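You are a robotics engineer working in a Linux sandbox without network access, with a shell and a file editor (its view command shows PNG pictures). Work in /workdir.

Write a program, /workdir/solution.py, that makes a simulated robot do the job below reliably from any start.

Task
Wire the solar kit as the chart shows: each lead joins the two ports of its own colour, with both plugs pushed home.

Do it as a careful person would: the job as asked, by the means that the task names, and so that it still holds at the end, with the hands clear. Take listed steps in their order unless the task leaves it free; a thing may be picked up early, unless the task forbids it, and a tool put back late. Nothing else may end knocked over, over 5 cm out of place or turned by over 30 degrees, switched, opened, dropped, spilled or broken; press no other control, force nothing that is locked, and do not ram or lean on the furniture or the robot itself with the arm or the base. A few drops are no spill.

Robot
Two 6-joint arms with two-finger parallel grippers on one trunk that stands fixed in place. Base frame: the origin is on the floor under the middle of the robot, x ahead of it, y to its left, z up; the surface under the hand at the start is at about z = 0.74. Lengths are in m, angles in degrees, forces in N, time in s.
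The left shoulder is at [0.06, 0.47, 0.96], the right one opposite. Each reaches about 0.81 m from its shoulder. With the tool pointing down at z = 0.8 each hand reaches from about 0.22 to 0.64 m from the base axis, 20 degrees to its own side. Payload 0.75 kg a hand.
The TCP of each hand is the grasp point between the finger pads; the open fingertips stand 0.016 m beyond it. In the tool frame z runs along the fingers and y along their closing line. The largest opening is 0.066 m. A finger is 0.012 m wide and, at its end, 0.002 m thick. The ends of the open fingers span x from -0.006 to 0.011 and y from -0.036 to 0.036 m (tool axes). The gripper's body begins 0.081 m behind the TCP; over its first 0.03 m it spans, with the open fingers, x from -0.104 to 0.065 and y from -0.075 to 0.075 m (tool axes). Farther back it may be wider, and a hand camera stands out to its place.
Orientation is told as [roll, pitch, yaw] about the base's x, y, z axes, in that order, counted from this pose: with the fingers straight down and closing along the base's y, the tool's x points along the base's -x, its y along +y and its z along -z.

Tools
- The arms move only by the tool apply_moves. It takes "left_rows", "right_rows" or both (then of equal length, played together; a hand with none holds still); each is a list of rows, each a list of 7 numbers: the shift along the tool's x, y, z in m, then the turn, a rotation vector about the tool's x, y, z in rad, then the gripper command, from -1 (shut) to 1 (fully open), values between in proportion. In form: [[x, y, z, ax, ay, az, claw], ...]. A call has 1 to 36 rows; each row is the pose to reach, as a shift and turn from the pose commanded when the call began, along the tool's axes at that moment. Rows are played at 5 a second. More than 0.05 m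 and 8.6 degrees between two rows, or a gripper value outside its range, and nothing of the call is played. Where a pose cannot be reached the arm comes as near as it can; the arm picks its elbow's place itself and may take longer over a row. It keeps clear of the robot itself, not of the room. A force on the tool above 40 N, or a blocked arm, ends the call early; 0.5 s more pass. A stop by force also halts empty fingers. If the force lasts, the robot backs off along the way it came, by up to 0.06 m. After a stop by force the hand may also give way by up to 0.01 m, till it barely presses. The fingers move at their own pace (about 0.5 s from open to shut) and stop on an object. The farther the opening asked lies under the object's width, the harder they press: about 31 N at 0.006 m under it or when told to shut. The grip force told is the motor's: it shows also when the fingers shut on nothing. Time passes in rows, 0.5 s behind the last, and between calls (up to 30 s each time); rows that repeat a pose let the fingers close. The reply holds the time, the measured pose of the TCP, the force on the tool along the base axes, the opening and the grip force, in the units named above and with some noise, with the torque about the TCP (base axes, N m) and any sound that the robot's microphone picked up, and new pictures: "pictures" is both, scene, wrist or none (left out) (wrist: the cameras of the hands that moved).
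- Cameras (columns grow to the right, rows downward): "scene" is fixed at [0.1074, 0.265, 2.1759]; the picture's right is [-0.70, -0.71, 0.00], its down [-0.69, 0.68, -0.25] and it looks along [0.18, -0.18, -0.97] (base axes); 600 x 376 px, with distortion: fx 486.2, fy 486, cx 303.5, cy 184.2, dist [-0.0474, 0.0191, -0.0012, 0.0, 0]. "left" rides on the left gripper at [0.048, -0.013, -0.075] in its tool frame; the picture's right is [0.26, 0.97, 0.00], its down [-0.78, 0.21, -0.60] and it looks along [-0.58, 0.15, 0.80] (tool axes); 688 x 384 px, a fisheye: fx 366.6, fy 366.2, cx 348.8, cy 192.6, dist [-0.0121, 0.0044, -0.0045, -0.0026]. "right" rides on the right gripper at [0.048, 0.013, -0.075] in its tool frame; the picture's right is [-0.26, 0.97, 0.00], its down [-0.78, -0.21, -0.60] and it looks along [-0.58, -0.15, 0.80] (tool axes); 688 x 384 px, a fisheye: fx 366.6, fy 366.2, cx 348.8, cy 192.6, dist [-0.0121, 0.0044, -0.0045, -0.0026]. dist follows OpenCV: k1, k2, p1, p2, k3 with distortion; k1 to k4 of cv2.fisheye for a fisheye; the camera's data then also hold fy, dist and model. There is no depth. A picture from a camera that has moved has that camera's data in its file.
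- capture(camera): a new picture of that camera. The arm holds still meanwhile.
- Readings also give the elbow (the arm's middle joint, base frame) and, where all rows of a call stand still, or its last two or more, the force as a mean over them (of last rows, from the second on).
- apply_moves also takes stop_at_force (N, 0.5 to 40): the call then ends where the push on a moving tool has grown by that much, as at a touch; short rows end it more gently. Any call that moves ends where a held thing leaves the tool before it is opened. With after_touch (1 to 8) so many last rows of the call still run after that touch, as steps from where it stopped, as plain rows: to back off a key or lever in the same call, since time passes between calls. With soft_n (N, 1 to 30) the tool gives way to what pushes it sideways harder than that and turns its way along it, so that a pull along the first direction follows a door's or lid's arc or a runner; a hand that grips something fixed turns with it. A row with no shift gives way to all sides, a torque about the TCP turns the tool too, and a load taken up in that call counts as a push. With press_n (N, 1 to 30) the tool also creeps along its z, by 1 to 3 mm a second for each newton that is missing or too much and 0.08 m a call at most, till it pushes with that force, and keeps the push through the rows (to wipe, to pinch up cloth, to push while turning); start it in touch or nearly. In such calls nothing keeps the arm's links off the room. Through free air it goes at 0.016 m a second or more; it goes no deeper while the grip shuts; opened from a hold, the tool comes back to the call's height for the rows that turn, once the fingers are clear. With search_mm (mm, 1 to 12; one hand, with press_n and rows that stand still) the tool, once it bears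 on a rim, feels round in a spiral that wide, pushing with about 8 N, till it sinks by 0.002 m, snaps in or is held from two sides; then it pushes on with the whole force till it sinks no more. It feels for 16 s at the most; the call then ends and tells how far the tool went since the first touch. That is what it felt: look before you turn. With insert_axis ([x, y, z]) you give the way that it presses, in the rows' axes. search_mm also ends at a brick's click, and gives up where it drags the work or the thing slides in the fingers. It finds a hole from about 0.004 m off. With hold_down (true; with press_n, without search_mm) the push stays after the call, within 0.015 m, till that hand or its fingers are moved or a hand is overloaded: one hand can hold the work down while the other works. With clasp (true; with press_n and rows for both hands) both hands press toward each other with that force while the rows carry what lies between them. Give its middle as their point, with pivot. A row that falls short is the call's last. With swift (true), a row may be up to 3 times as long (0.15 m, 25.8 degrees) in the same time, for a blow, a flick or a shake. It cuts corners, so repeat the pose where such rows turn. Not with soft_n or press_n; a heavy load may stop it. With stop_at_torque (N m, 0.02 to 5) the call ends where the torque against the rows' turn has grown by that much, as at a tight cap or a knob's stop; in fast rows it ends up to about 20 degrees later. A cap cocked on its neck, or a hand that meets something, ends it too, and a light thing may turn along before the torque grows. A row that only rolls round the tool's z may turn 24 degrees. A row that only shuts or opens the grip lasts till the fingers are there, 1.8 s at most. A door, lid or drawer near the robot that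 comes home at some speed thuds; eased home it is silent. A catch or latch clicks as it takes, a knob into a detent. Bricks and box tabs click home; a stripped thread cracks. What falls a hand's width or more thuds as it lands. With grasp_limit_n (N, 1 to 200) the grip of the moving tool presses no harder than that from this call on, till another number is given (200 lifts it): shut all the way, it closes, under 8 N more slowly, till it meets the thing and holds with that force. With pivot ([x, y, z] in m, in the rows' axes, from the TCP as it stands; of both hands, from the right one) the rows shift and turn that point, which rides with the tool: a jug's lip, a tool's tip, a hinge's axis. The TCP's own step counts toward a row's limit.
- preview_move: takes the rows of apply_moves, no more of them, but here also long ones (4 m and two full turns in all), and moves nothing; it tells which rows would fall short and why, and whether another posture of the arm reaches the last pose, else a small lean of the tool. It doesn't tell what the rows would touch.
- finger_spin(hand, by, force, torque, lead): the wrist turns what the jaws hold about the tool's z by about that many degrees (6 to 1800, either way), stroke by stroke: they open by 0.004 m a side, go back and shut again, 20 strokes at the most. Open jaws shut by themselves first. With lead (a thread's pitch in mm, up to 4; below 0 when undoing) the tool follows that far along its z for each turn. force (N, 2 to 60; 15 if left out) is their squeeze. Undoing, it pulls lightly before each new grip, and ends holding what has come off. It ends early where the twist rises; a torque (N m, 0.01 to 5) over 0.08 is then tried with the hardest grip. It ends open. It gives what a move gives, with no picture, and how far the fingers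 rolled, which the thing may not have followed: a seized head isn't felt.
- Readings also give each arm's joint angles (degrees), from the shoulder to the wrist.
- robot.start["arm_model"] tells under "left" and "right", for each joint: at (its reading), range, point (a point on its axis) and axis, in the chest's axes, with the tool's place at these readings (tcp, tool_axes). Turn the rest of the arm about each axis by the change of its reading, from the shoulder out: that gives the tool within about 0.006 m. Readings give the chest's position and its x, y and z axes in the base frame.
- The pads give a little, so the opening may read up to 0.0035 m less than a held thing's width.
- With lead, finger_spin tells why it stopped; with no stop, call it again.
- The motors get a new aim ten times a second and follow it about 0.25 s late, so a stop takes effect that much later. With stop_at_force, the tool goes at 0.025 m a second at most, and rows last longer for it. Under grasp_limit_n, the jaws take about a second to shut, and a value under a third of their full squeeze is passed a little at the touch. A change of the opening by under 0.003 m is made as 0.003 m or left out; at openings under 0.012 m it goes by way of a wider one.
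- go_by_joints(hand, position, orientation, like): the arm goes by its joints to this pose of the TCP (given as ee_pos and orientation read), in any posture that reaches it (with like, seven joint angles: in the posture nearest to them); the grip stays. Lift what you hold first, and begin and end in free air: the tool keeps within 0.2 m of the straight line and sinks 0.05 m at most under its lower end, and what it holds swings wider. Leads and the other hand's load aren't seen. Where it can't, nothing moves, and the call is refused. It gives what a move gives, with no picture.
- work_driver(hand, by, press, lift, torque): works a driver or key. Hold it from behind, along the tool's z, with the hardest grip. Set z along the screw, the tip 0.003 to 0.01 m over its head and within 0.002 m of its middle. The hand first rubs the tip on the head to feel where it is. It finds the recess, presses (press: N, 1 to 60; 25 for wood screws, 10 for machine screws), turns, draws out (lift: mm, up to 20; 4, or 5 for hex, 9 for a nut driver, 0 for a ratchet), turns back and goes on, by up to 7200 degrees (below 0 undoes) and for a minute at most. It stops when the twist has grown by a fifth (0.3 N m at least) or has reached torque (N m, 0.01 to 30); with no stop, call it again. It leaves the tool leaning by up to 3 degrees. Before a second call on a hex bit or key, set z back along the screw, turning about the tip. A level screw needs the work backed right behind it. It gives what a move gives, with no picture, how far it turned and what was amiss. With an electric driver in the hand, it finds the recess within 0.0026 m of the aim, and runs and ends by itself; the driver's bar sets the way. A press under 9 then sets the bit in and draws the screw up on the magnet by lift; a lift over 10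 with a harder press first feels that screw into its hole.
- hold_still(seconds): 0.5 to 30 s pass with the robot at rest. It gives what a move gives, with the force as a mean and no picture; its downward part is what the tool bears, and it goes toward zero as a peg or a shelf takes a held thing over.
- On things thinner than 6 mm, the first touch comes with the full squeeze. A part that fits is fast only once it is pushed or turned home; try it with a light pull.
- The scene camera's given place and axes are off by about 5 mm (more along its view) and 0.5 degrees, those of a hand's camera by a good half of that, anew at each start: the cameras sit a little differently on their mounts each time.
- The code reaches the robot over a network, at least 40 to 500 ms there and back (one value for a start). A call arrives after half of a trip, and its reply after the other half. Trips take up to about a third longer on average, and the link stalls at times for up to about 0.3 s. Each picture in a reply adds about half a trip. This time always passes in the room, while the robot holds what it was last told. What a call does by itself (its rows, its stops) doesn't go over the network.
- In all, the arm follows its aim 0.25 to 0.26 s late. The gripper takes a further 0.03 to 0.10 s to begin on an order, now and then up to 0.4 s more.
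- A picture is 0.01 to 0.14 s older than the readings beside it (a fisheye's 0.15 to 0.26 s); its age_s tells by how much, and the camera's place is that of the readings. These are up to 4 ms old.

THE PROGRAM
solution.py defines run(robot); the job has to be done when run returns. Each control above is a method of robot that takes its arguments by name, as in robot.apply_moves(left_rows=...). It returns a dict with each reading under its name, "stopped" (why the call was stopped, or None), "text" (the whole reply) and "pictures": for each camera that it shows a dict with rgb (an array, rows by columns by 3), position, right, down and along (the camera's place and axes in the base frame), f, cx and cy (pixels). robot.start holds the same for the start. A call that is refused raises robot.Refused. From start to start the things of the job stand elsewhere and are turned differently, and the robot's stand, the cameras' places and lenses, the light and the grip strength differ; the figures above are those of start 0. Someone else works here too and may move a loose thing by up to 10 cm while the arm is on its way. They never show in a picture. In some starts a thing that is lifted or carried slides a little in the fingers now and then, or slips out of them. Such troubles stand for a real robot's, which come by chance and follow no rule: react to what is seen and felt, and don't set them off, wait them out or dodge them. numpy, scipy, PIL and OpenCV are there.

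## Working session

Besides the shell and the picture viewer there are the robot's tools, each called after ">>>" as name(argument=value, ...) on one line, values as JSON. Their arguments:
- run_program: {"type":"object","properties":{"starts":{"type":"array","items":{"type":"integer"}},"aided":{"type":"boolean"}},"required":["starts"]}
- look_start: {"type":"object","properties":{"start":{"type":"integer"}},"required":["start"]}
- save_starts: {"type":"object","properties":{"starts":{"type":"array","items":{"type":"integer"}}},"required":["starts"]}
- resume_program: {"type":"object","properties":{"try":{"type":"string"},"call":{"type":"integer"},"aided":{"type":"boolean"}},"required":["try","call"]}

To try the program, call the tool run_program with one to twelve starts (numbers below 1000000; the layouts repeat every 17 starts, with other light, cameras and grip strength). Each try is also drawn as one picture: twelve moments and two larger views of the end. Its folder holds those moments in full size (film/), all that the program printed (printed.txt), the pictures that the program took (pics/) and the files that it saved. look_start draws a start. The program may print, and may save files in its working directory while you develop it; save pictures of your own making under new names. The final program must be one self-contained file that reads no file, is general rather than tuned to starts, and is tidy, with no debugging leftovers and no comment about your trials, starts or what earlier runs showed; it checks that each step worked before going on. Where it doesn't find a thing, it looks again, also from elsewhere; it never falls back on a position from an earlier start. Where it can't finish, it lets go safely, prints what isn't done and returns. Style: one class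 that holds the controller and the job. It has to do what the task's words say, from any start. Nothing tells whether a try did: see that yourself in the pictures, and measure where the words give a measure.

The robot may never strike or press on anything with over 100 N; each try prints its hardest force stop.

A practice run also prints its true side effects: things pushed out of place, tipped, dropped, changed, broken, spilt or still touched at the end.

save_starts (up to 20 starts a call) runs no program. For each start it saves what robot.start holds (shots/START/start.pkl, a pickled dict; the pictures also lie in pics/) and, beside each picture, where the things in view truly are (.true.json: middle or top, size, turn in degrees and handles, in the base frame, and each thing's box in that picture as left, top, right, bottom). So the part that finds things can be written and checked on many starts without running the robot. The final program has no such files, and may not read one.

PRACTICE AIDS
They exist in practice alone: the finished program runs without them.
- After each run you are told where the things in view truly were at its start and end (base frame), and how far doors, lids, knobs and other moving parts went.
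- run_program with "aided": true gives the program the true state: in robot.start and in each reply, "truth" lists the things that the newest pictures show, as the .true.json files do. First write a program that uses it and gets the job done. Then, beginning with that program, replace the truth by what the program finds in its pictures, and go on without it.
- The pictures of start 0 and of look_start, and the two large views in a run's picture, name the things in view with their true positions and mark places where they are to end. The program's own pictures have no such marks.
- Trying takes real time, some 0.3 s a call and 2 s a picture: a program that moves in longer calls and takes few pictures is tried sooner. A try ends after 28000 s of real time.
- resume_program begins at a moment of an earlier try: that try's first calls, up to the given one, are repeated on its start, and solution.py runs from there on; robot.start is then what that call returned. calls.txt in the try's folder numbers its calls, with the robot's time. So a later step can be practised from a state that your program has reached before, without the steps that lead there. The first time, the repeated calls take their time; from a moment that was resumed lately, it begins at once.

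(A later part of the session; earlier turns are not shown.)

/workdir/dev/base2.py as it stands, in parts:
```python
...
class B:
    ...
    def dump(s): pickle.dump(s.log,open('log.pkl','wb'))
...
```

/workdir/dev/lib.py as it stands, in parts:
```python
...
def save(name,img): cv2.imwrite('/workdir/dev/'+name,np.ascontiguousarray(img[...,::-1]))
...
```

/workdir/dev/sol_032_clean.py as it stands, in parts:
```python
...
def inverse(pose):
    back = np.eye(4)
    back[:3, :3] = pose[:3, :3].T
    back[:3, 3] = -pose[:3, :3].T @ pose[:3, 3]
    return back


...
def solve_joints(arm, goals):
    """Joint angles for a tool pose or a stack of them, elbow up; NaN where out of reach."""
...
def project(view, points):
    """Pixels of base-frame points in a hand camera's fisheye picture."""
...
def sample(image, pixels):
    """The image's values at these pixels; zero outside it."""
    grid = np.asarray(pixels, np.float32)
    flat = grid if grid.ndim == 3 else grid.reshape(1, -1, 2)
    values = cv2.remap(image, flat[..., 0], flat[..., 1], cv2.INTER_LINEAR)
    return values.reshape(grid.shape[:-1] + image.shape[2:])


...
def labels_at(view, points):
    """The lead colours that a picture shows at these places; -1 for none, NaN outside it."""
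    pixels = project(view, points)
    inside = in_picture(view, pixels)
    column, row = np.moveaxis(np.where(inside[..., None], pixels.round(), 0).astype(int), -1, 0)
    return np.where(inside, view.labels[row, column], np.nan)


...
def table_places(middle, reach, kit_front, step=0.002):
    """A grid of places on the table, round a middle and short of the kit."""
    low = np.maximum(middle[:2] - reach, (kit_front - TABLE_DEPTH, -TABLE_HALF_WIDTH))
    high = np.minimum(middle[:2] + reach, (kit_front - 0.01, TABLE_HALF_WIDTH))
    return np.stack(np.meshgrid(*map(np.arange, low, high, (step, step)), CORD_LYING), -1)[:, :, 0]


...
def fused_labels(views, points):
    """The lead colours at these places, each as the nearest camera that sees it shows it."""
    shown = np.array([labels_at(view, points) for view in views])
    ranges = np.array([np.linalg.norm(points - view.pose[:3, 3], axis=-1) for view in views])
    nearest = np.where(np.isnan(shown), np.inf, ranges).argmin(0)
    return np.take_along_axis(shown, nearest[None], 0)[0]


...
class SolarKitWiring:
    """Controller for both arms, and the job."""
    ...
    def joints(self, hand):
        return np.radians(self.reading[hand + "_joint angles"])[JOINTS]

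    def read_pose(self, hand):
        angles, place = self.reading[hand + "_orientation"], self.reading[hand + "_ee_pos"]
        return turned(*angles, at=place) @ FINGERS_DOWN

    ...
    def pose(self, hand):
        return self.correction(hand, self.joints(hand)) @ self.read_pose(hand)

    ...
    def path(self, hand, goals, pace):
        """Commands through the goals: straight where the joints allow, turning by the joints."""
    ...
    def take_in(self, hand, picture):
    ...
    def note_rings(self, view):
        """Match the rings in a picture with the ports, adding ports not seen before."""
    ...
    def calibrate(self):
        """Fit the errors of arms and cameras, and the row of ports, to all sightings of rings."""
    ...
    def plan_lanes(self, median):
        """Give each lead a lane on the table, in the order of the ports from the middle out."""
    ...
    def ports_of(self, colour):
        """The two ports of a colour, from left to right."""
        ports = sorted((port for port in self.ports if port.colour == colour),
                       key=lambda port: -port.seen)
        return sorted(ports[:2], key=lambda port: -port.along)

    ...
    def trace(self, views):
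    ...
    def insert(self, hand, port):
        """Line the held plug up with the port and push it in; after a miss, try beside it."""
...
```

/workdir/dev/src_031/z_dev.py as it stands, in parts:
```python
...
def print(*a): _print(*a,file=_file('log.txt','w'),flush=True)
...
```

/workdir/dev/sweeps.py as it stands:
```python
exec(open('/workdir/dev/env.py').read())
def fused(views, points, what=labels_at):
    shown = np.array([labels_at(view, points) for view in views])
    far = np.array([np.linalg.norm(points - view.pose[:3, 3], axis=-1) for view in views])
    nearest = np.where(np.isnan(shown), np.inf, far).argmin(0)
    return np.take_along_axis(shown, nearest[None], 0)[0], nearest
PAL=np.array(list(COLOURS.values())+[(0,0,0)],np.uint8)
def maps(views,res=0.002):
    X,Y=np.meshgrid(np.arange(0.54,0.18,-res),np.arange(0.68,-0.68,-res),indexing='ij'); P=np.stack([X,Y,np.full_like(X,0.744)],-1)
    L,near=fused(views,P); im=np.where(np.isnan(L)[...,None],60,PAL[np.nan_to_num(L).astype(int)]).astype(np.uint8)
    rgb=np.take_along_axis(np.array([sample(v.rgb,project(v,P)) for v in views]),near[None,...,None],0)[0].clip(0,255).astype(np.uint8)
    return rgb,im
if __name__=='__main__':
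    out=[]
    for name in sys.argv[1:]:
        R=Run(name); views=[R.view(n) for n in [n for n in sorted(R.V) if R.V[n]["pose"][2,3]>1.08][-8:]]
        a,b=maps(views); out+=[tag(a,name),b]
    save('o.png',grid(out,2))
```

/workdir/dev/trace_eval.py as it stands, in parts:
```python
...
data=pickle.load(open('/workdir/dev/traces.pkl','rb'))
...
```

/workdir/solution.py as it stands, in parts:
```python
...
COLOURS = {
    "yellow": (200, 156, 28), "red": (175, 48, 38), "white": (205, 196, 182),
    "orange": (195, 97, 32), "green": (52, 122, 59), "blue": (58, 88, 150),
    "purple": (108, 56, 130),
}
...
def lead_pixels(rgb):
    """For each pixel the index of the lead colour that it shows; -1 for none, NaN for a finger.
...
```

View /workdir/dev/o.png

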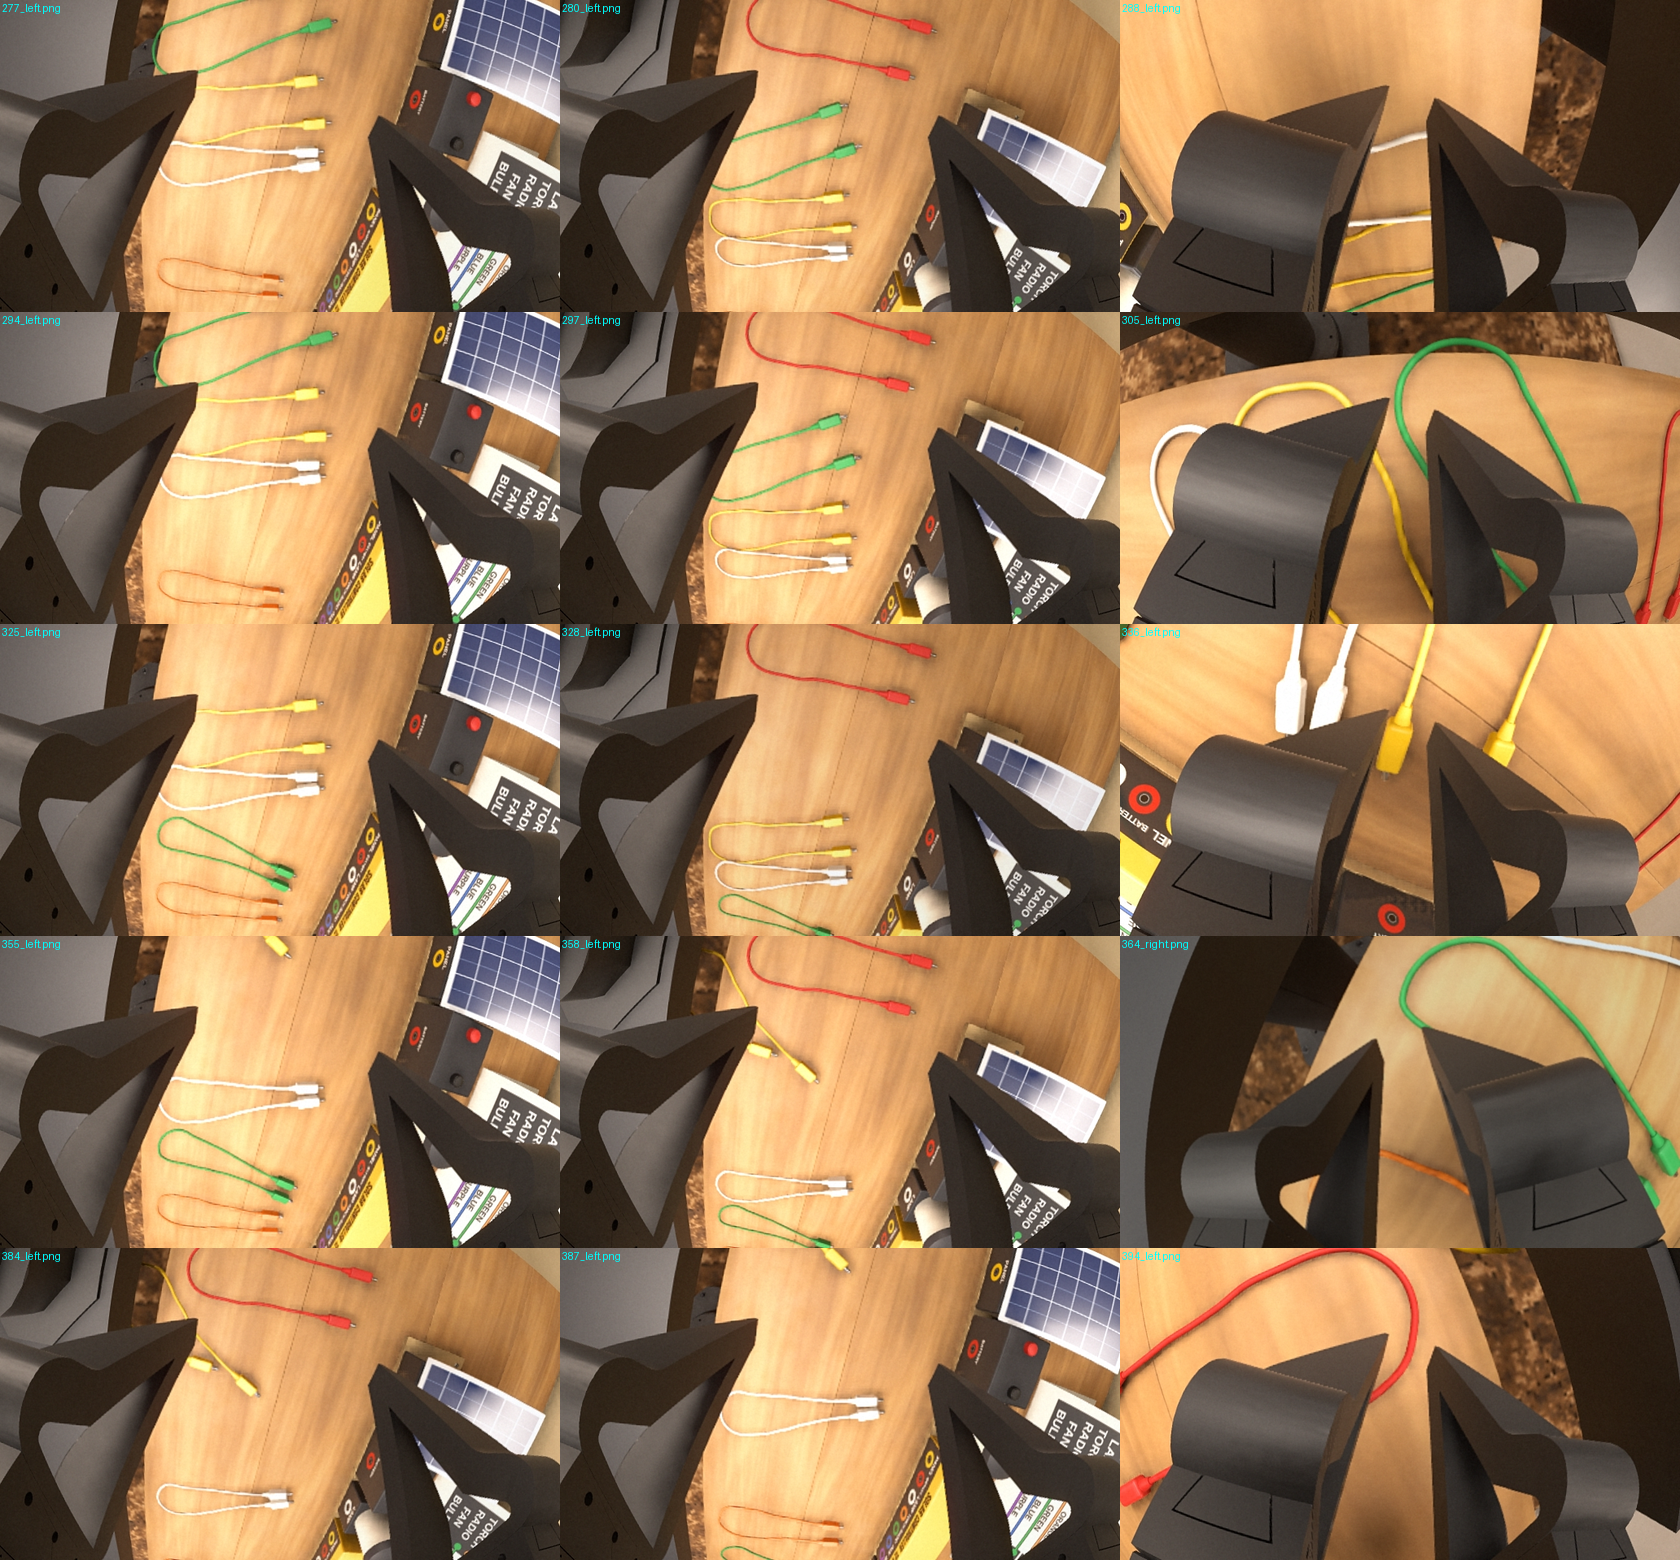

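```bash
cd /workdir && cat runs/038_start214/pics/325_left.json; echo; cat dev/sw.py; sed -n 60,200p src/z_dev.py
```

```text
{"position": [0.3409, 0.2912, 1.1227], "right": [0.9788, 0.1917, 0.0726], "down": [0.1558, -0.9259, 0.3441], "along": [0.1332, -0.3254, -0.9361], "f": 366.6, "cx": 348.8, "cy": 192.6, "fy": 366.2, "dist": [-0.0121, 0.0044, -0.0045, -0.0026], "model": "fisheye", "age_s": 0.242}
# sw.py RUN:N ... : the sweep that ended nearest to call N
exec(open('/workdir/dev/sweeps.py').read().split("if __name__")[0])
out=[]
for a in sys.argv[1:]:
    name,n=a.split(':'); R=Run(name); e=min((e for e in R.log['events'] if e['kind']=='sweep'),key=lambda e:abs(e['n']-int(n)))
    a,b=maps([R.view(n) for n in e['views']]); b=np.ascontiguousarray(b); a=np.ascontiguousarray(a)
    px=lambda p:(int(round((0.68-p[1])/0.002)),int(round((0.54-p[0])/0.002)))
    for l in e['leads'].values():
        for p in l['points'][l['along']<0.001]: cv2.circle(b,px(p),0,(0,255,255),-1)
    for c in R.log['events']:
        if c['kind']=='carry' and 0<=c['n']-e['n']<3: cv2.circle(b,px(c['spot'][:3,3]),5,(255,0,255),1)
    out+=[tag(a,'%s %d'%(name,e['n'])),b]
save('o.png',grid(out,2))
_wrap('move',after=_moved)
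def _pressed(w,r,hand,port,short,across,force,down=0):
    s,c=w.pin_at(hand,port); t=w.reading['text']
    T=[t for t in w.robot.truth if t['name']==port.colour+' plug' and np.linalg.norm(t['centre']-w.held_pose(hand)[:3,3])<0.02]
    w._trail.append('F%d%+.0f:%.1f(%.1f,%.1f)[%.0f]%s%s'%(force,-down,s*1000,*(c*1000),np.linalg.norm(w.reading[hand+'_force']),'t%d/%d'%(T[0]['tilt'],round(T[0]['centre'][2]*1000)-782) if T else '',_extra(w.reading)))
    if force==0: _say(w,'     push',' '.join(w._trail[3:] if w._trail[0][0]!='F' else w._trail)); w._trail=[]
_wrap('press',after=_pressed)
def _logfit(name):
    f=globals()[name]
    def g(view,colour,guess,*a,**k):
        r=f(view,colour,guess,*a,**k); caller=_sys._getframe(1).f_code.co_name
        if caller in ('best_fit','<genexpr>','fit_held'): return r
        _LOG['fits'].append(dict(n=getattr(view,'n',None) or _W.robot.n,caller=caller,colour=colour,guess=guess,pose=r.pose,score=r.score))
        if caller!='find_plugs':
            d=gap(inverse(guess)@r.pose,np.eye(4)); print('%3d       '%_W.robot.n,'    fit',caller,colour,'%.2f'%r.score,d[:3]*1000,np.degrees(d[3:]),_true(r))
        return r
    globals()[name]=g
_logfit('fit_plug'); _logfit('best_fit'); _logfit('fit_held')
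def _true(p):
    T=[t for t in _W.robot.truth if t['name']==p.colour+' plug']
    if not T: return ''
    t=min(T,key=lambda t:np.linalg.norm(t['centre']-p.pose[:3,3])); return 'true%s yaw%+.0f tilt%d'%(((t['centre']-p.pose[:3,3])*1000).round(),(t['yaw']-heading(p.pose))%180-90,t['tilt'])
_pp=lambda p:'%s(%.0f,%.0f,%.0f)%.2f/%.2f'%(p.colour[:3],p.pose[0,3]*1000,p.pose[1,3]*1000,heading(p.pose),p.score,getattr(p,'crowding',0))
_lean=lambda h:np.degrees(np.arctan2(h[0,2],-h[2,2]))
_wrap('scan',after=lambda w,plugs,colour,slant:_say(w,'  scan',colour,slant,(w.whereabouts[colour][:2]*1000).round(),' '.join(map(_pp,plugs))))
_wrap('pick',before=lambda w,p,g,*a,**k:_say(w,'PICK',g.hand,_pp(p),'lean %.0f twist %d worth %.1f'%(_lean(g.hold),g.twist,g.worth)))
def _traced(w,r,views):
    _LOG['events'].append(dict(kind='sweep',n=w.robot.n,views=[v.n for v in views],leads={c:vars(l) for c,l in w.leads.items()}))
    _say(w,'  sweep',' '.join('%s(%.0f,%.0f|%.0f%s)'%(c[:3],*(w.whereabouts[c][:2]*1000),l.along.max()*1000,'*'*bool(w.is_in_lane(l))+'<'*len(l.buried)) for c,l in w.leads.items()))
_wrap('trace',after=_traced)
def _carry(w,way):
    g=way.grip; _save(w)
    _LOG['events'].append(dict(kind='carry',n=w.robot.n,hand=g.hand,colour=g.lead.colour,spot=g.spot,grasp=g.grasp,route=way.route))
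    _say(w,'CARRY',g.hand,g.lead.colour,'at',(g.spot[:2,3]*1000).round(),'%.0f'%heading(g.pinch),'len %.0f'%(g.length*1000),'to',(way.route[-1][:2,3]*1000).round(),'worth %.1f/%.1f'%(g.worth,way.worth))
_wrap('carry',before=_carry)
_wrap('rearrange',before=lambda w,port,whole:_say(w,'REARRANGE',port.colour,whole))
_wrap('put_back',before=lambda w,hand:_say(w,'PUT BACK',hand))
def _ins(w,hand,port):
    w._port=port; w._trail=[]; _say(w,'INSERT',hand,port.colour,'%.0f'%(port.along*1000),'roll %.0f worth %.1f'%w.roll_for(hand,w.held[hand].hold,port))
_wrap('insert',before=_ins)
def _again(word):
    def f(w,port,**k): w._port=port; w._trail=[]; _say(w,word,port.colour)
    return f
_wrap('push_again',before=_again('AGAIN'))
def _depth(w,port):
    T=[t for t in w.robot.truth if t['name']==port.colour+' plug' and np.linalg.norm(t['centre']-w.home(port)[:3,3])<0.02]
    return 'x%d/%d/%d'%(round(T[0]['centre'][0]*1000),T[0]['yaw'],T[0]['tilt']) if T else 'x?'
def _firm(w,port):
    if not getattr(w,'_firming',0): w._firming=1; _save(w)
    w._port=port; w._trail=[]
_wrap('firm_up',before=_firm,after=lambda w,r,port:_say(w,'FIRMED',port.colour,'%.0f'%(port.along*1000),0,w._was,'->',_depth(w,port)))
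_wrap('inspect',after=lambda w,r,port:setattr(w,'_was',_depth(w,port)+' seen %.1f'%(1000*distance(r.pose,w.home(port)))))
def _drawn(w,*a): _say(w,'     DRAW',' '.join(w._trail)); w._trail=[]
_wrap('draw_out',after=_drawn)
_wrap('leave',after=lambda w,r,hand,port,*a:_say(w,'WIRED' if port.home else 'STARTED' if port.grip else 'EMPTY',port.colour))
def _sorted(w,*a): w._sorted=True
_wrap('wire_all',before=_sorted)
def _held_picture(w,r,hand,port,*a):
    if r and _HELD_PICTURE:
        v=w.look(hand); _LOG['events'].append(dict(kind='snap',n=w.robot.n,hand=hand,colour=port.colour,home=w.home(port),tool=w.pose(hand),hold=w.held[hand].hold))
_HELD_PICTURE=False
_wrap('push',after=_held_picture)
def _cal(w,*a):
    _say(w,'CAL',len(w.sightings),w.face[:3,3]*1000,'%.2f'%heading(w.face),' '.join('%s%d/%d'%(p.colour[:3],round(float(p.along)*1000),p.seen) for p in sorted(w.ports,key=lambda p:-p.along)))
_wrap('survey_kit',after=_cal)
def _save(w):
    if _SCENE: w.robot.capture(camera='scene')
    _pickle.dump({k:v for k,v in vars(w).items() if k not in ('robot','reading')},open('ck_%d.pkl'%w.robot.n,'wb'))
def _checkpoint(w,*a):
    _save(w); _say(w,'== ADVANCE',*a)
    w._steps=getattr(w,'_steps',0)+1
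    if w._steps-1.5*sum(p.home for p in w.ports)>_PATIENCE: raise _Abort()
_SCENE=True; _PATIENCE=14
_wrap('advance',before=_checkpoint)
def run(robot):
    global _W
    t=_time.process_time(); print(_time.ctime()); _W=w=SolarKitWiring(_Robot(robot))
    if robot.start['t']>1:
        name=open('/workdir/dev/resume.txt').read().strip(); vars(w).update(_pickle.load(open(name,'rb'))); w._steps=1.5*sum(p.home for p in w.ports)
        w.robot.n=int(name.split('ck_')[1][:-4])
    try: globals().get('experiment',(lambda w:(getattr(w,'_sorted',0) or w.attempt(w.sort_leads),w.wire_all(),w.park('left'),w.park('right'))) if w.ports else SolarKitWiring.run)(w)
    except Exception: print(_tb.format_exc())
    _cal(w); print(_time.ctime(),'cpu %.0f'%(_time.process_time()-t),'wired',sum(p.home for p in w.ports))
    _print('wired',sum(p.home for p in w.ports),'t %.0f'%w.reading['t'],'steps',getattr(w,'_steps',0))
    w.robot.capture(camera='scene')
    _LOG['end']=dict(face=w.face,errors=w.errors,ports=[vars(p) for p in w.ports],sightings=[vars(s) for s in w.sightings])
    _pickle.dump(_LOG,open('log.pkl','wb'))
```

```bash
cd /workdir && cat > dev/lab.py <<'E'
import sys,glob,os,importlib.util,numpy as np,cv2
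from PIL import Image, ImageDraw
spec=importlib.util.spec_from_file_location('S',os.environ.get('SOL','solution.py'));S=importlib.util.module_from_spec(spec);spec.loader.exec_module(S)
r=sys.argv[1]; names=sys.argv[2:]
W,H=688,384
o=Image.new('RGB',(2*W,H*len(names)))
pal=np.array(list(S.COLOURS.values())+[(0,0,0)],np.uint8); pal[2]=255
for i,n in enumerate(names):
    f=glob.glob(f'runs/{r}/pics/{int(n):03d}_*.png')[0]
    im=Image.open(f).convert('RGB')
    lab=S.lead_pixels(cv2.GaussianBlur(np.asarray(im,np.float32),(0,0),0.7))
    c=pal[np.nan_to_num(lab,nan=-1).astype(int)]; c[np.isnan(lab)]=60
    o.paste(im,(0,i*H)); o.paste(Image.fromarray(c),(W,i*H))
o.save('dev/o.png')
E
python dev/lab.py 038_start214 322 325 328 336
```

```text
(no output)
```

View /workdir/dev/o.png

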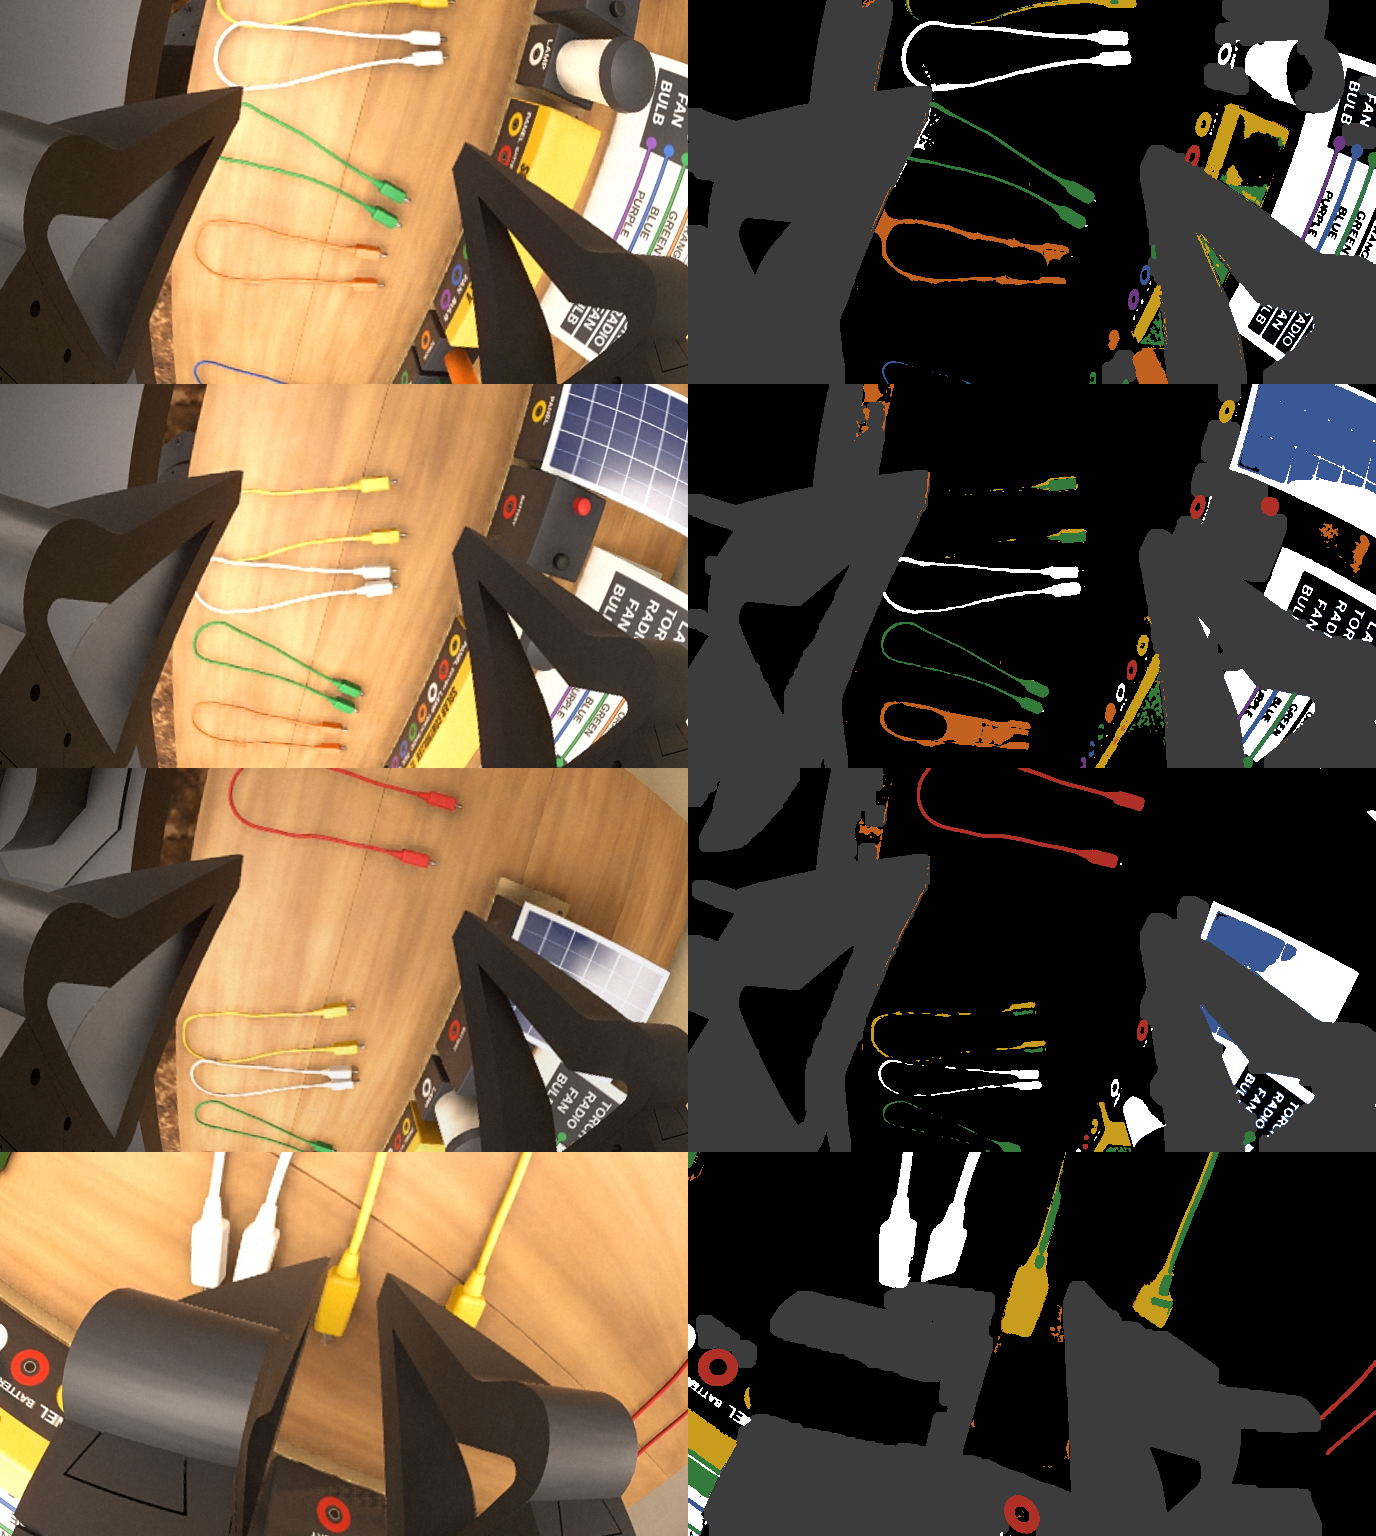

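>>> save_starts(starts=[200,214])

```text
shots/200: start.pkl, pics/000_scene.true.json, pics/000_right.true.json, pics/000_left.true.json
shots/214: start.pkl, pics/000_scene.true.json, pics/000_right.true.json, pics/000_left.true.json
```

```bash
cd /workdir && cat dev/sweeps.py; ls runs | tr '\n' ' '; df -h /workdir | tail -1; ls shots | tr '\n' ' '
```

```text
exec(open('/workdir/dev/env.py').read())
def fused(views, points, what=labels_at):
    shown = np.array([labels_at(view, points) for view in views])
    far = np.array([np.linalg.norm(points - view.pose[:3, 3], axis=-1) for view in views])
    nearest = np.where(np.isnan(shown), np.inf, far).argmin(0)
    return np.take_along_axis(shown, nearest[None], 0)[0], nearest
PAL=np.array(list(COLOURS.values())+[(0,0,0)],np.uint8)
def maps(views,res=0.002):
    X,Y=np.meshgrid(np.arange(0.54,0.18,-res),np.arange(0.68,-0.68,-res),indexing='ij'); P=np.stack([X,Y,np.full_like(X,0.744)],-1)
    L,near=fused(views,P); im=np.where(np.isnan(L)[...,None],60,PAL[np.nan_to_num(L).astype(int)]).astype(np.uint8)
    rgb=np.take_along_axis(np.array([sample(v.rgb,project(v,P)) for v in views]),near[None,...,None],0)[0].clip(0,255).astype(np.uint8)
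    return rgb,im
if __name__=='__main__':
    out=[]
    for name in sys.argv[1:]:
        R=Run(name); views=[R.view(n) for n in [n for n in sorted(R.V) if R.V[n]["pose"][2,3]>1.08][-8:]]
        a,b=maps(views); out+=[tag(a,name),b]
    save('o.png',grid(out,2))
002_start3 003_start3 004_start3 005_start3 007_start3 008_start3 009_start3 010_start3 011_start3 012_start3 013_start11 013_start3 014_start0 014_start1 014_start2 014_start4 014_start5 014_start6 015_start5 016_start0 016_start1 016_start2 016_start3 016_start4 016_start5 016_start6 016_start7 016_start8 017_start11 017_start14 017_start26 017_start27 017_start29 017_start30 017_start32 017_start33 017_start36 017_start4 018_start11 018_start26 018_start32 018_start4 019_start11 019_start14 019_start26 019_start30 019_start32 019_start4 020_start51 020_start52 020_start53 020_start54 020_start56 020_start57 021_start51 021_start52 021_start53 021_start54 021_start56 021_start57 023_start53 025_start58 025_start59 025_start61 025_start63 025_start66 025_start67 026_start100 026_start101 026_start102 026_start103 026_start104 026_start105 027_start106 027_start107 027_start108 027_start109 027_start110 027_start111 027_start112 027_start113 027_start114 027_start115 027_start116 028_start101 028_start104 028_start105 028_start108 028_start113 028_start114 030_start120 030_start121 030_start122 030_start123 030_start124 030_start126 030_start127 030_start129 030_start130 030_start131 030_start133 030_start147 031_start120 031_start121 031_start124 031_start130 031_start131 031_start133 032_start200 032_start201 032_start202 032_start203 032_start204 032_start205 032_start206 032_start207 032_start208 032_start209 032_start210 032_start211 033_start208 034_start200 035_start205 036_start211 037_start200 038_start212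 038_start213 038_start214 038_start215 038_start216 038_start317 038_start418 038_start519 038_start620 038_start721 038_start822 038_start923 /dev/vda        252G   17G   65G  21% /
0 1 10 100 101 102 103 104 105 106 107 108 109 11 110 111 112 113 114 115 116 12 13 14 15 16 17 18 19 2 20 200 21 214 22 23 24 25 26 27 28 29 3 30 31 32 33 34 35 36 4 5 51 52 53 54 56 57 58 59 6 61 63 66 67 7 8 9 
```

```bash
cd /workdir && cat dev/env.py; cat > dev/replay.py <<'E'
# replay.py RUN... : calibrate from the run's pictures, and store its sweeps' camera data
import sys,glob,os,json,pickle,importlib.util,numpy as np,cv2
from types import SimpleNamespace as NS
from PIL import Image
def load(path):
    spec=importlib.util.spec_from_file_location('S',path);S=importlib.util.module_from_spec(spec);spec.loader.exec_module(S);return S
def pictures(r):
    fs=sorted(glob.glob(f'/workdir/runs/{r}/pics/*.png'),key=lambda p:int(os.path.basename(p).split('_')[0]))
    out=[]
    for f in fs:
        n,h=os.path.basename(f)[:-4].split('_')
        if h!='scene' and int(n)>0: out.append(NS(n=int(n),hand=h,file=f,data=json.load(open(f[:-4]+'.json'))))
    return out
def cam(p):
    from scipy.spatial.transform import Rotation
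    m=np.eye(4); m[:3,:3]=Rotation.from_matrix(np.array([p['right'],p['down'],p['along']]).T).as_matrix(); m[:3,3]=p['position']; return m
START=pickle.load(open('/workdir/shots/200/start.pkl','rb'))
def wiring(S):
    w=S.SolarKitWiring(NS(start=dict(START)))
    w._mount={h:S.inverse(w.read_pose(h))@cam(START['pictures'][h]) for h in S.HANDS}
    return w
def view(S,w,p):
    ang=S.solve_joints(w.arm[p.hand],cam(p.data)@S.inverse(w._mount[p.hand]))
    j=np.zeros(7); j[S.JOINTS]=np.degrees(ang); w.reading[p.hand+'_joint angles']=j
    v=w.take_in(p.hand,dict(p.data,rgb=np.asarray(Image.open(p.file).convert('RGB')))); v.n=p.n
    return v
if __name__=='__main__':
    S=load('/workdir/dev/sol_032_clean.py')
    for r in sys.argv[1:]:
        P=pictures(r); w=wiring(S); high=[p.data['position'][2]>1.08 for p in P]
        for p in P[:high.index(True)]:
            if w.note_rings(view(S,w,p)): w.calibrate()
        sure=[p for c in S.COLOURS for p in w.ports_of(c) if p.seen>1]
        w.plan_lanes(np.median([p.along for p in sure]))
        sweeps=[];i=0
        while i<len(P):
            if all(high[i:i+8]) and i+8<=len(P): sweeps.append((P[i:i+8],P[i+8] if i+8<len(P) else None)); i+=8
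            else: i+=1
        pickle.dump(dict(state={k:v for k,v in vars(w).items() if k not in('robot','reading')},sweeps=sweeps),open(f'/workdir/runs/{r}/replay.pkl','wb'))
        print(r,len(sure),w.face[:3,3].round(4),len(sweeps),flush=True)
E
python -c "
import pickle,numpy as np
a,b=[pickle.load(open(f'shots/{s}/start.pkl','rb')) for s in (200,214)]
print(a['arm_model']['left']);print(b['arm_model']['left']);print(a['chest position'],b['chest position'])"
R=$(cd runs; ls -d 026_* 027_* 032_* 038_*); echo $R | tr ' ' '\n' | OMP_NUM_THREADS=1 xargs -P2 -n 11 python dev/replay.py
```

```text
import sys,time,glob; sys.path.insert(0,'/workdir/dev')
from lib import *
exec(''.join(open(f).read() for f in sorted(glob.glob('/workdir/src/[ab]_*.py'))))
np.set_printoptions(suppress=True,precision=2,linewidth=220)
class Fake:
    def __init__(s,i): s.start=load(i)
def raw_view(p,pose=None):
    read=np.eye(4); read[:3,:3]=Rotation.from_matrix(np.array([p['right'],p['down'],p['along']]).T).as_matrix(); read[:3,3]=p['position']
    v=Record(rgb=np.asarray(p['rgb'],np.float32),pose=read if pose is None else pose,lens=np.r_[np.flip(p['dist']),1.0],focal=np.array([p['f'],p['fy']]),middle=np.array([p['cx'],p['cy']]),likeness={})
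    v.smooth=cv2.GaussianBlur(v.rgb,(0,0),0.7); v.labels=lead_pixels(v.smooth); return v
def overlay(im,view,fit,M=np.eye(3)[:2],col=(0,255,255),r=3):
    eye=carried(inverse(fit.pose),view.pose[:3,3]); pts,_=plug_outline(eye); uv=project(view,carried(fit.pose,pts))
    T=lambda p:tuple(np.round((M@np.r_[p,1])*4).astype(int))
    for p in uv: cv2.circle(im,T(p),r,col,-1,cv2.LINE_AA,2)
    cv2.circle(im,T(project(view,carried(fit.pose,(BODY[0]+PIN_LENGTH,0,0)))),10,(255,0,255),1,cv2.LINE_AA,2)
def draw(view,fit,size=300,text='',wide=0.033):
    c=project(view,fit.pose[:3,3]); span=wide/distance(fit.pose,view.pose)*view.focal[0]; k=size/2/span
    M=np.array([[-k,0,size/2+k*c[0]],[0,-k,size/2+k*c[1]]]); im=cv2.warpAffine(view.rgb,M,(size,size),flags=cv2.INTER_CUBIC).clip(0,255).astype(np.uint8)
    overlay(im,view,fit,M); cv2.putText(im,'%s %.2f'%(text,fit.score),(4,14),0,0.45,(255,255,255),1,cv2.LINE_AA); return im
def label_image(view):
    pal=np.array(list(COLOURS.values())+[(0,0,0)],np.uint8); return np.where(np.isnan(view.labels)[...,None],60,pal[np.nan_to_num(view.labels).astype(int)]).astype(np.uint8)
class Run:
    def __init__(s,name):
        s.dir=sorted(glob.glob(f'/workdir/runs/{name}*'))[0]; s.log=pickle.load(open(s.dir+'/log.pkl','rb')); s.V={v['n']:v for v in s.log['views']}
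    def pic(s,n):
        if 'pics' in s.log: p=dict(s.log['pics'][n])
        else:
            with open(s.dir+'/pics.pkl','rb') as f: f.seek(s.log['index'][n]); p=pickle.load(f)
        p['rgb']=cv2.imdecode(p['rgb'],1); return p
    def view(s,n):
        d=s.V[n]; v=raw_view(s.pic(n),d['pose']); v.__dict__.update(d); return v
    def scenes(s): return [n for n in s.log.get('pics') or s.log['index'] if n not in s.V]
    def fits(s,caller=None): return [Record(**f) for f in s.log['fits'] if caller is None or f['caller'] in caller]
    def text(s,n): return [c[2]['text'] for c in s.log['calls'] if c[2]['n']==n][0]
def tag(im,t):
    im=np.ascontiguousarray(im).astype(np.uint8); cv2.putText(im,str(t),(4,16),0,0.55,(0,255,255),1,cv2.LINE_AA); return im
def top(view,x=(0.2,0.6),y=(-0.3,0.3),res=0.001,z=0.745):
    X,Y=np.meshgrid(np.arange(x[1],x[0],-res),np.arange(y[1],y[0],-res),indexing='ij')
    return sample(view.rgb,project(view,np.stack([X,Y,np.full_like(X,z)],-1))).clip(0,255).astype(np.uint8)
def states(R,start):
    w=SolarKitWiring(Fake(start)); out=[]
    for n,(name,k,rep) in enumerate(R.log['calls'],1):
        w.reading={**w.reading,**rep}
        if name!='apply_moves': continue
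        whole=not rep['stopped'] and 'out of reach' not in rep['text']
        for hand in HANDS:
            rows=k.get(hand+'_rows')
            if not rows: continue
            w.aim[hand]=w.aim[hand]@frame(rows[-1][:3],rows[-1][3:6]) if whole else w.read_pose(hand)
            arm=w.arm[hand]; q=w.joints(hand); chain=np.array(links(arm,q)); tool=w.read_pose(hand)
            axes=np.einsum('nij,nj->ni',chain[:,:3,:3],arm.axes); pts=np.einsum('nij,nj->ni',chain[:,:3,:3],arm.points)+chain[:,:3,3]
            J=np.vstack([np.cross(axes,tool[:3,3]-pts).T,axes.T]); W=np.r_[rep[hand+'_force'],rep[hand+'_moment']]
            out.append(Record(n=n,hand=hand,whole=whole,q=q,J=J,W=W,tau=-J.T@W,dq=np.linalg.solve(J,gap(w.aim[hand],tool)),aim=w.aim[hand],tool=tool,rows=len(rows),text=rep['text']))
    return out

def states2(R,start):
    w=SolarKitWiring(Fake(start)); out=[]; first=True
    for n,(name,k,rep) in enumerate(R.log['calls'],1):
        w.reading={**w.reading,**rep}; n=rep['n']
        if name!='apply_moves': continue
        for hand in HANDS:
            rows=k.get(hand+'_rows')
            if rep['stopped']: w.aim[hand]=w.read_pose(hand)
            if not rows: continue
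            if not rep['stopped']: w.aim[hand]=w.aim[hand]@frame(rows[-1][:3],rows[-1][3:6])
            arm=w.arm[hand]; q=w.joints(hand); chain=np.array(links(arm,q)); tool=w.read_pose(hand)
            axes=np.einsum('nij,nj->ni',chain[:,:3,:3],arm.axes); pts=np.einsum('nij,nj->ni',chain[:,:3,:3],arm.points)+chain[:,:3,3]
            J=np.vstack([np.cross(axes,tool[:3,3]-pts).T,axes.T]); W=np.r_[rep[hand+'_force'],rep[hand+'_moment']]
            out.append(Record(n=n,hand=hand,whole=not rep['stopped'],q=q,J=J,W=W,tau=-J.T@W,dq=np.linalg.solve(J,gap(w.aim[hand],tool)),aim=w.aim[hand],tool=tool,rows=len(rows),text=rep['text']))
    return out
{'at': [50.1, 6.18, 0.0, 83.25, 0.1, 91.55, 49.94], 'range': [[-175.0, 175.0], [-104.0, 70.0], [0.0, 0.0], [2.0, 178.0], [-175.0, 175.0], [-105.0, 126.0], [-175.0, 175.0]], 'point': [[0.06, 0.47, -0.048], [0.06, 0.47, 0.0], [0.06, 0.47, 0.0], [0.1187, 0.3998, 0.2918], [0.247, 0.2464, 0.2938], [0.3111, 0.1696, 0.2948], [0.3098, 0.1709, 0.1901]], 'axis': [[0.0, 0.0, -1.0], [0.7672, 0.6414, 0.0], [0.0, 0.0, 0.0], [0.7672, 0.6414, 0.0], [-0.6414, 0.7672, -0.0099], [0.7672, 0.6414, -0.0018], [0.0124, -0.012, 0.9999]], 'slides': [False, False, False, False, False, False, False], 'tcp': [0.3087, 0.172, 0.0951], 'tool_axes': [[-0.9999, 0.002, 0.0116], [0.0022, 0.9999, 0.012], [-0.0116, 0.012, -0.9999]]}
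{'at': [35.51, 4.57, 0.0, 84.26, 0.1, 92.12, 35.4], 'range': [[-175.0, 175.0], [-104.0, 70.0], [0.0, 0.0], [2.0, 178.0], [-175.0, 175.0], [-105.0, 126.0], [-175.0, 175.0]], 'point': [[0.06, 0.47, -0.048], [0.06, 0.47, 0.0], [0.06, 0.47, 0.0], [0.1278, 0.4216, 0.2943], [0.2906, 0.3055, 0.2984], [0.3719, 0.2474, 0.3004], [0.3704, 0.2483, 0.1957]], 'axis': [[0.0, 0.0, -1.0], [0.5808, 0.8141, 0.0], [0.0, 0.0, 0.0], [0.5808, 0.8141, 0.0], [-0.8139, 0.5807, -0.0205], [0.5808, 0.814, -0.0018], [0.0144, -0.0081, 0.9999]], 'slides': [False, False, False, False, False, False, False], 'tcp': [0.3691, 0.249, 0.1007], 'tool_axes': [[-0.9999, 0.0011, 0.0137], [0.0012, 1.0, 0.0081], [-0.0137, 0.0081, -0.9999]]}
[-0.0002, -0.0, 0.9599] [0.0001, 0.0, 0.96]
027_start111 14 [0.5398 0.     0.782 ] 11
026_start100 14 [0.5417 0.     0.782 ] 10
027_start112 14 [0.5348 0.     0.782 ] 14
026_start101 14 [0.5378 0.     0.782 ] 13
026_start102 14 [0.5259 0.     0.782 ] 13
027_start113 14 [0.5318 0.     0.782 ] 33
026_start103 14 [0.5372 0.     0.782 ] 13
027_start114 14 [0.5324 0.     0.782 ] 12
026_start104 14 [0.5339 0.     0.782 ] 10
026_start105 14 [0.535 0.    0.782] 13
027_start115 14 [0.5392 0.     0.782 ] 10
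027_start106 14 [0.5453 0.     0.782 ] 12
027_start116 14 [0.543 0.    0.782] 12
027_start107 14 [0.5378 0.     0.782 ] 15
032_start200 14 [0.5387 0.     0.782 ] 14
032_start201 14 [0.5426 0.     0.782 ] 19
027_start108 14 [0.5288 0.     0.782 ] 12
027_start109 14 [0.536 0.    0.782] 11
032_start202 14 [0.5417 0.     0.782 ] 10
032_start203 14 [0.5376 0.     0.782 ] 16
027_start110 14 [0.5371 0.     0.782 ] 12
032_start204 14 [0.5255 0.     0.782 ] 11
032_start205 14 [0.5378 0.     0.782 ] 12
038_start216 14 [0.5328 0.     0.782 ] 12
032_start206 14 [0.5339 0.     0.782 ] 9
032_start207 14 [0.5362 0.     0.782 ] 12
038_start317 14 [0.5318 0.     0.782 ] 18
032_start208 14 [0.5443 0.     0.782 ] 11
032_start209 14 [0.5368 0.     0.782 ] 12
038_start418 14 [0.5341 0.     0.782 ] 11
032_start210 14 [0.5285 0.     0.782 ] 12
038_start519 14 [0.5388 0.     0.782 ] 11
032_start211 14 [0.5374 0.     0.782 ] 13
038_start620 14 [0.536 0.    0.782] 12
038_start212 14 [0.5381 0.     0.782 ] 11
038_start213 14 [0.5374 0.     0.782 ] 11
038_start721 14 [0.5371 0.     0.782 ] 13
038_start822 14 [0.5281 0.     0.782 ] 14
038_start214 14 [0.5331 0.     0.782 ] 70
038_start923 14 [0.537 0.    0.782] 14
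038_start215 14 [0.5327 0.     0.782 ] 31
```

```bash
cd /workdir && cat > dev/tr.py <<'E'
# tr.py TAG SOL RUN... : fused maps and traces of the sorting sweeps
import sys; sys.path.insert(0,'/workdir/dev')
from replay import *
def sorting(D):
    out=[]
    for sw,nxt in D['sweeps']:
        out.append(sw)
        later=[s for s,_ in D['sweeps'] if s[0].n>sw[-1].n]
        if not later or later[0][0].n-sw[-1].n>26: break
    return out
if __name__=='__main__':
    tag,S=sys.argv[1],load(sys.argv[2])
    for r in sys.argv[3:]:
        D=pickle.load(open(f'/workdir/runs/{r}/replay.pkl','rb')); w=wiring(S); vars(w).update(D['state']); out=[]
        for sw in sorting(D):
            views=[view(S,w,p) for p in sw]; w.trace(views)
            places=S.table_places(np.zeros(2),1.0,w.face[0,3]); labels=S.fused_labels(views,places)
            shown=np.array([S.labels_at(v,places) for v in views]); far=np.array([np.linalg.norm(places-v.pose[:3,3],axis=-1) for v in views])
            near=np.where(np.isnan(shown),np.inf,far).argmin(0)
            rgb=np.take_along_axis(np.array([S.sample(v.rgb,S.project(v,places)) for v in views]),near[None,...,None],0)[0].astype(np.uint8)
            out.append(dict(n=sw[0].n,labels=labels.astype(np.float16),rgb=rgb,leads=w.leads,front=w.face[0,3]))
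        pickle.dump(out,open(f'/workdir/runs/{r}/tr_{tag}.pkl','wb'))
E
cat > dev/trs.py <<'E'
import sys,glob,pickle,numpy as np,collections
tag=sys.argv[1]; C='yellow red white orange green blue purple'.split(); tot=0; bad=collections.Counter()
for f in sorted(glob.glob(f'/workdir/runs/*/tr_{tag}.pkl')):
    line=[]
    for s in pickle.load(open(f,'rb')):
        tot+=1
        for c in C:
            l=s['leads'].get(c)
            if l is None: line.append(f"{s['n']}:{c[:3]}-"); bad[c,'none']+=1
            elif not 0.17<l.along.max()<0.26: line.append(f"{s['n']}:{c[:3]}{l.along.max()*1000:.0f}"); bad[c,'short' if l.along.max()<.2 else 'long']+=1
    if line: print(f.split('/')[3],' '.join(line))
print(tot,sorted(bad.items()))
E
R=$(cd runs; ls -d 026_* 027_* 032_* 038_*); time (echo $R | tr ' ' '\n' | OMP_NUM_THREADS=1 xargs -P2 -n 11 python dev/tr.py old dev/sol_032_clean.py); python dev/trs.py old
```

```text
026_start101 54:whi464
026_start103 31:whi466 31:pur164 200:ora106
026_start105 67:whi473 101:whi473 317:whi167 345:whi167
027_start106 305:yel261
027_start111 82:whi467
027_start112 155:whi509 227:whi505
027_start113 63:whi466 98:whi461 132:whi466 162:whi466 193:whi464 224:whi466
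027_start114 89:whi466
027_start115 91:whi508
032_start201 30:whi471 346:yel163 346:gre295 468:gre161 498:gre154
032_start204 208:whi469 269:ora167 301:ora168 331:ora166 360:ora166
032_start208 63:whi464
038_start214 57:yel14 57:whi512 92:yel0 126:yel4 147:yel4 147:whi512 179:yel14 179:whi516 210:yel- 210:whi287 227:yel- 227:whi326 244:yel62 244:whi513 274:yel6 274:ora260 291:yel0 322:yel30 352:yel67 381:yel68 411:yel68 428:yel68 457:yel-
038_start215 98:whi468
038_start216 54:whi468 87:whi467
038_start418 56:whi510 124:yel486 186:yel478 216:yel468 247:yel464 270:yel376
038_start721 57:yel473
038_start822 29:whi473
499 [(('green', 'long'), 1), (('green', 'short'), 2), (('orange', 'long'), 1), (('orange', 'short'), 5), (('purple', 'short'), 1), (('white', 'long'), 29), (('white', 'short'), 2), (('yellow', 'long'), 7), (('yellow', 'none'), 3), (('yellow', 'short'), 14)]
real	8m25.201s
user	15m52.596s
sys	0m7.601s
```

```bash
cd /workdir && cat > dev/trv.py <<'E'
# trv.py TAG RUN:N[:colour] ...
import sys,glob,pickle,numpy as np,cv2
from PIL import Image
PAL=np.array([(200,156,28),(175,48,38),(255,255,255),(195,97,32),(52,122,59),(58,88,150),(108,56,130),(0,0,0)],np.uint8)
tag=sys.argv[1]; rows=[]
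for a in sys.argv[2:]:
    r,n=a.split(':'); s=[s for s in pickle.load(open(glob.glob(f'/workdir/runs/*start{r}/tr_{tag}.pkl')[0],'rb')) if s['n']==int(n)][0]
    L=s['labels'].astype(np.float32); im=np.where(np.isnan(L)[...,None],60,PAL[np.nan_to_num(L).astype(int)]).astype(np.uint8)
    x0=s['front']-0.326
    for l in s['leads'].values():
        c=np.round((l.points[:,:2]-(x0,-0.65))/0.002).astype(int)
        for (i,j) in c[l.along<0.001]: im[j,i]=(0,255,255)
        for (i,j) in c[np.abs(l.along-0.217)<0.006]: im[j,i]=(255,0,255)
    both=np.hstack([np.rot90(x,1)[:,::-1] for x in (s['rgb'],im)]); both=np.ascontiguousarray(both)
    both=cv2.resize(both,None,fx=1.4,fy=1.4,interpolation=cv2.INTER_NEAREST)
    cv2.putText(both,a,(4,16),0,0.5,(0,255,255),1); rows.append(both)
w=min(r.shape[1] for r in rows); Image.fromarray(np.vstack([r[:,:w] for r in rows])).save('/workdir/dev/o.png')
E
python dev/trv.py old 214:57 214:322 214:352 418:124 113:63 112:155 201:346
```

```text
(no output)
```

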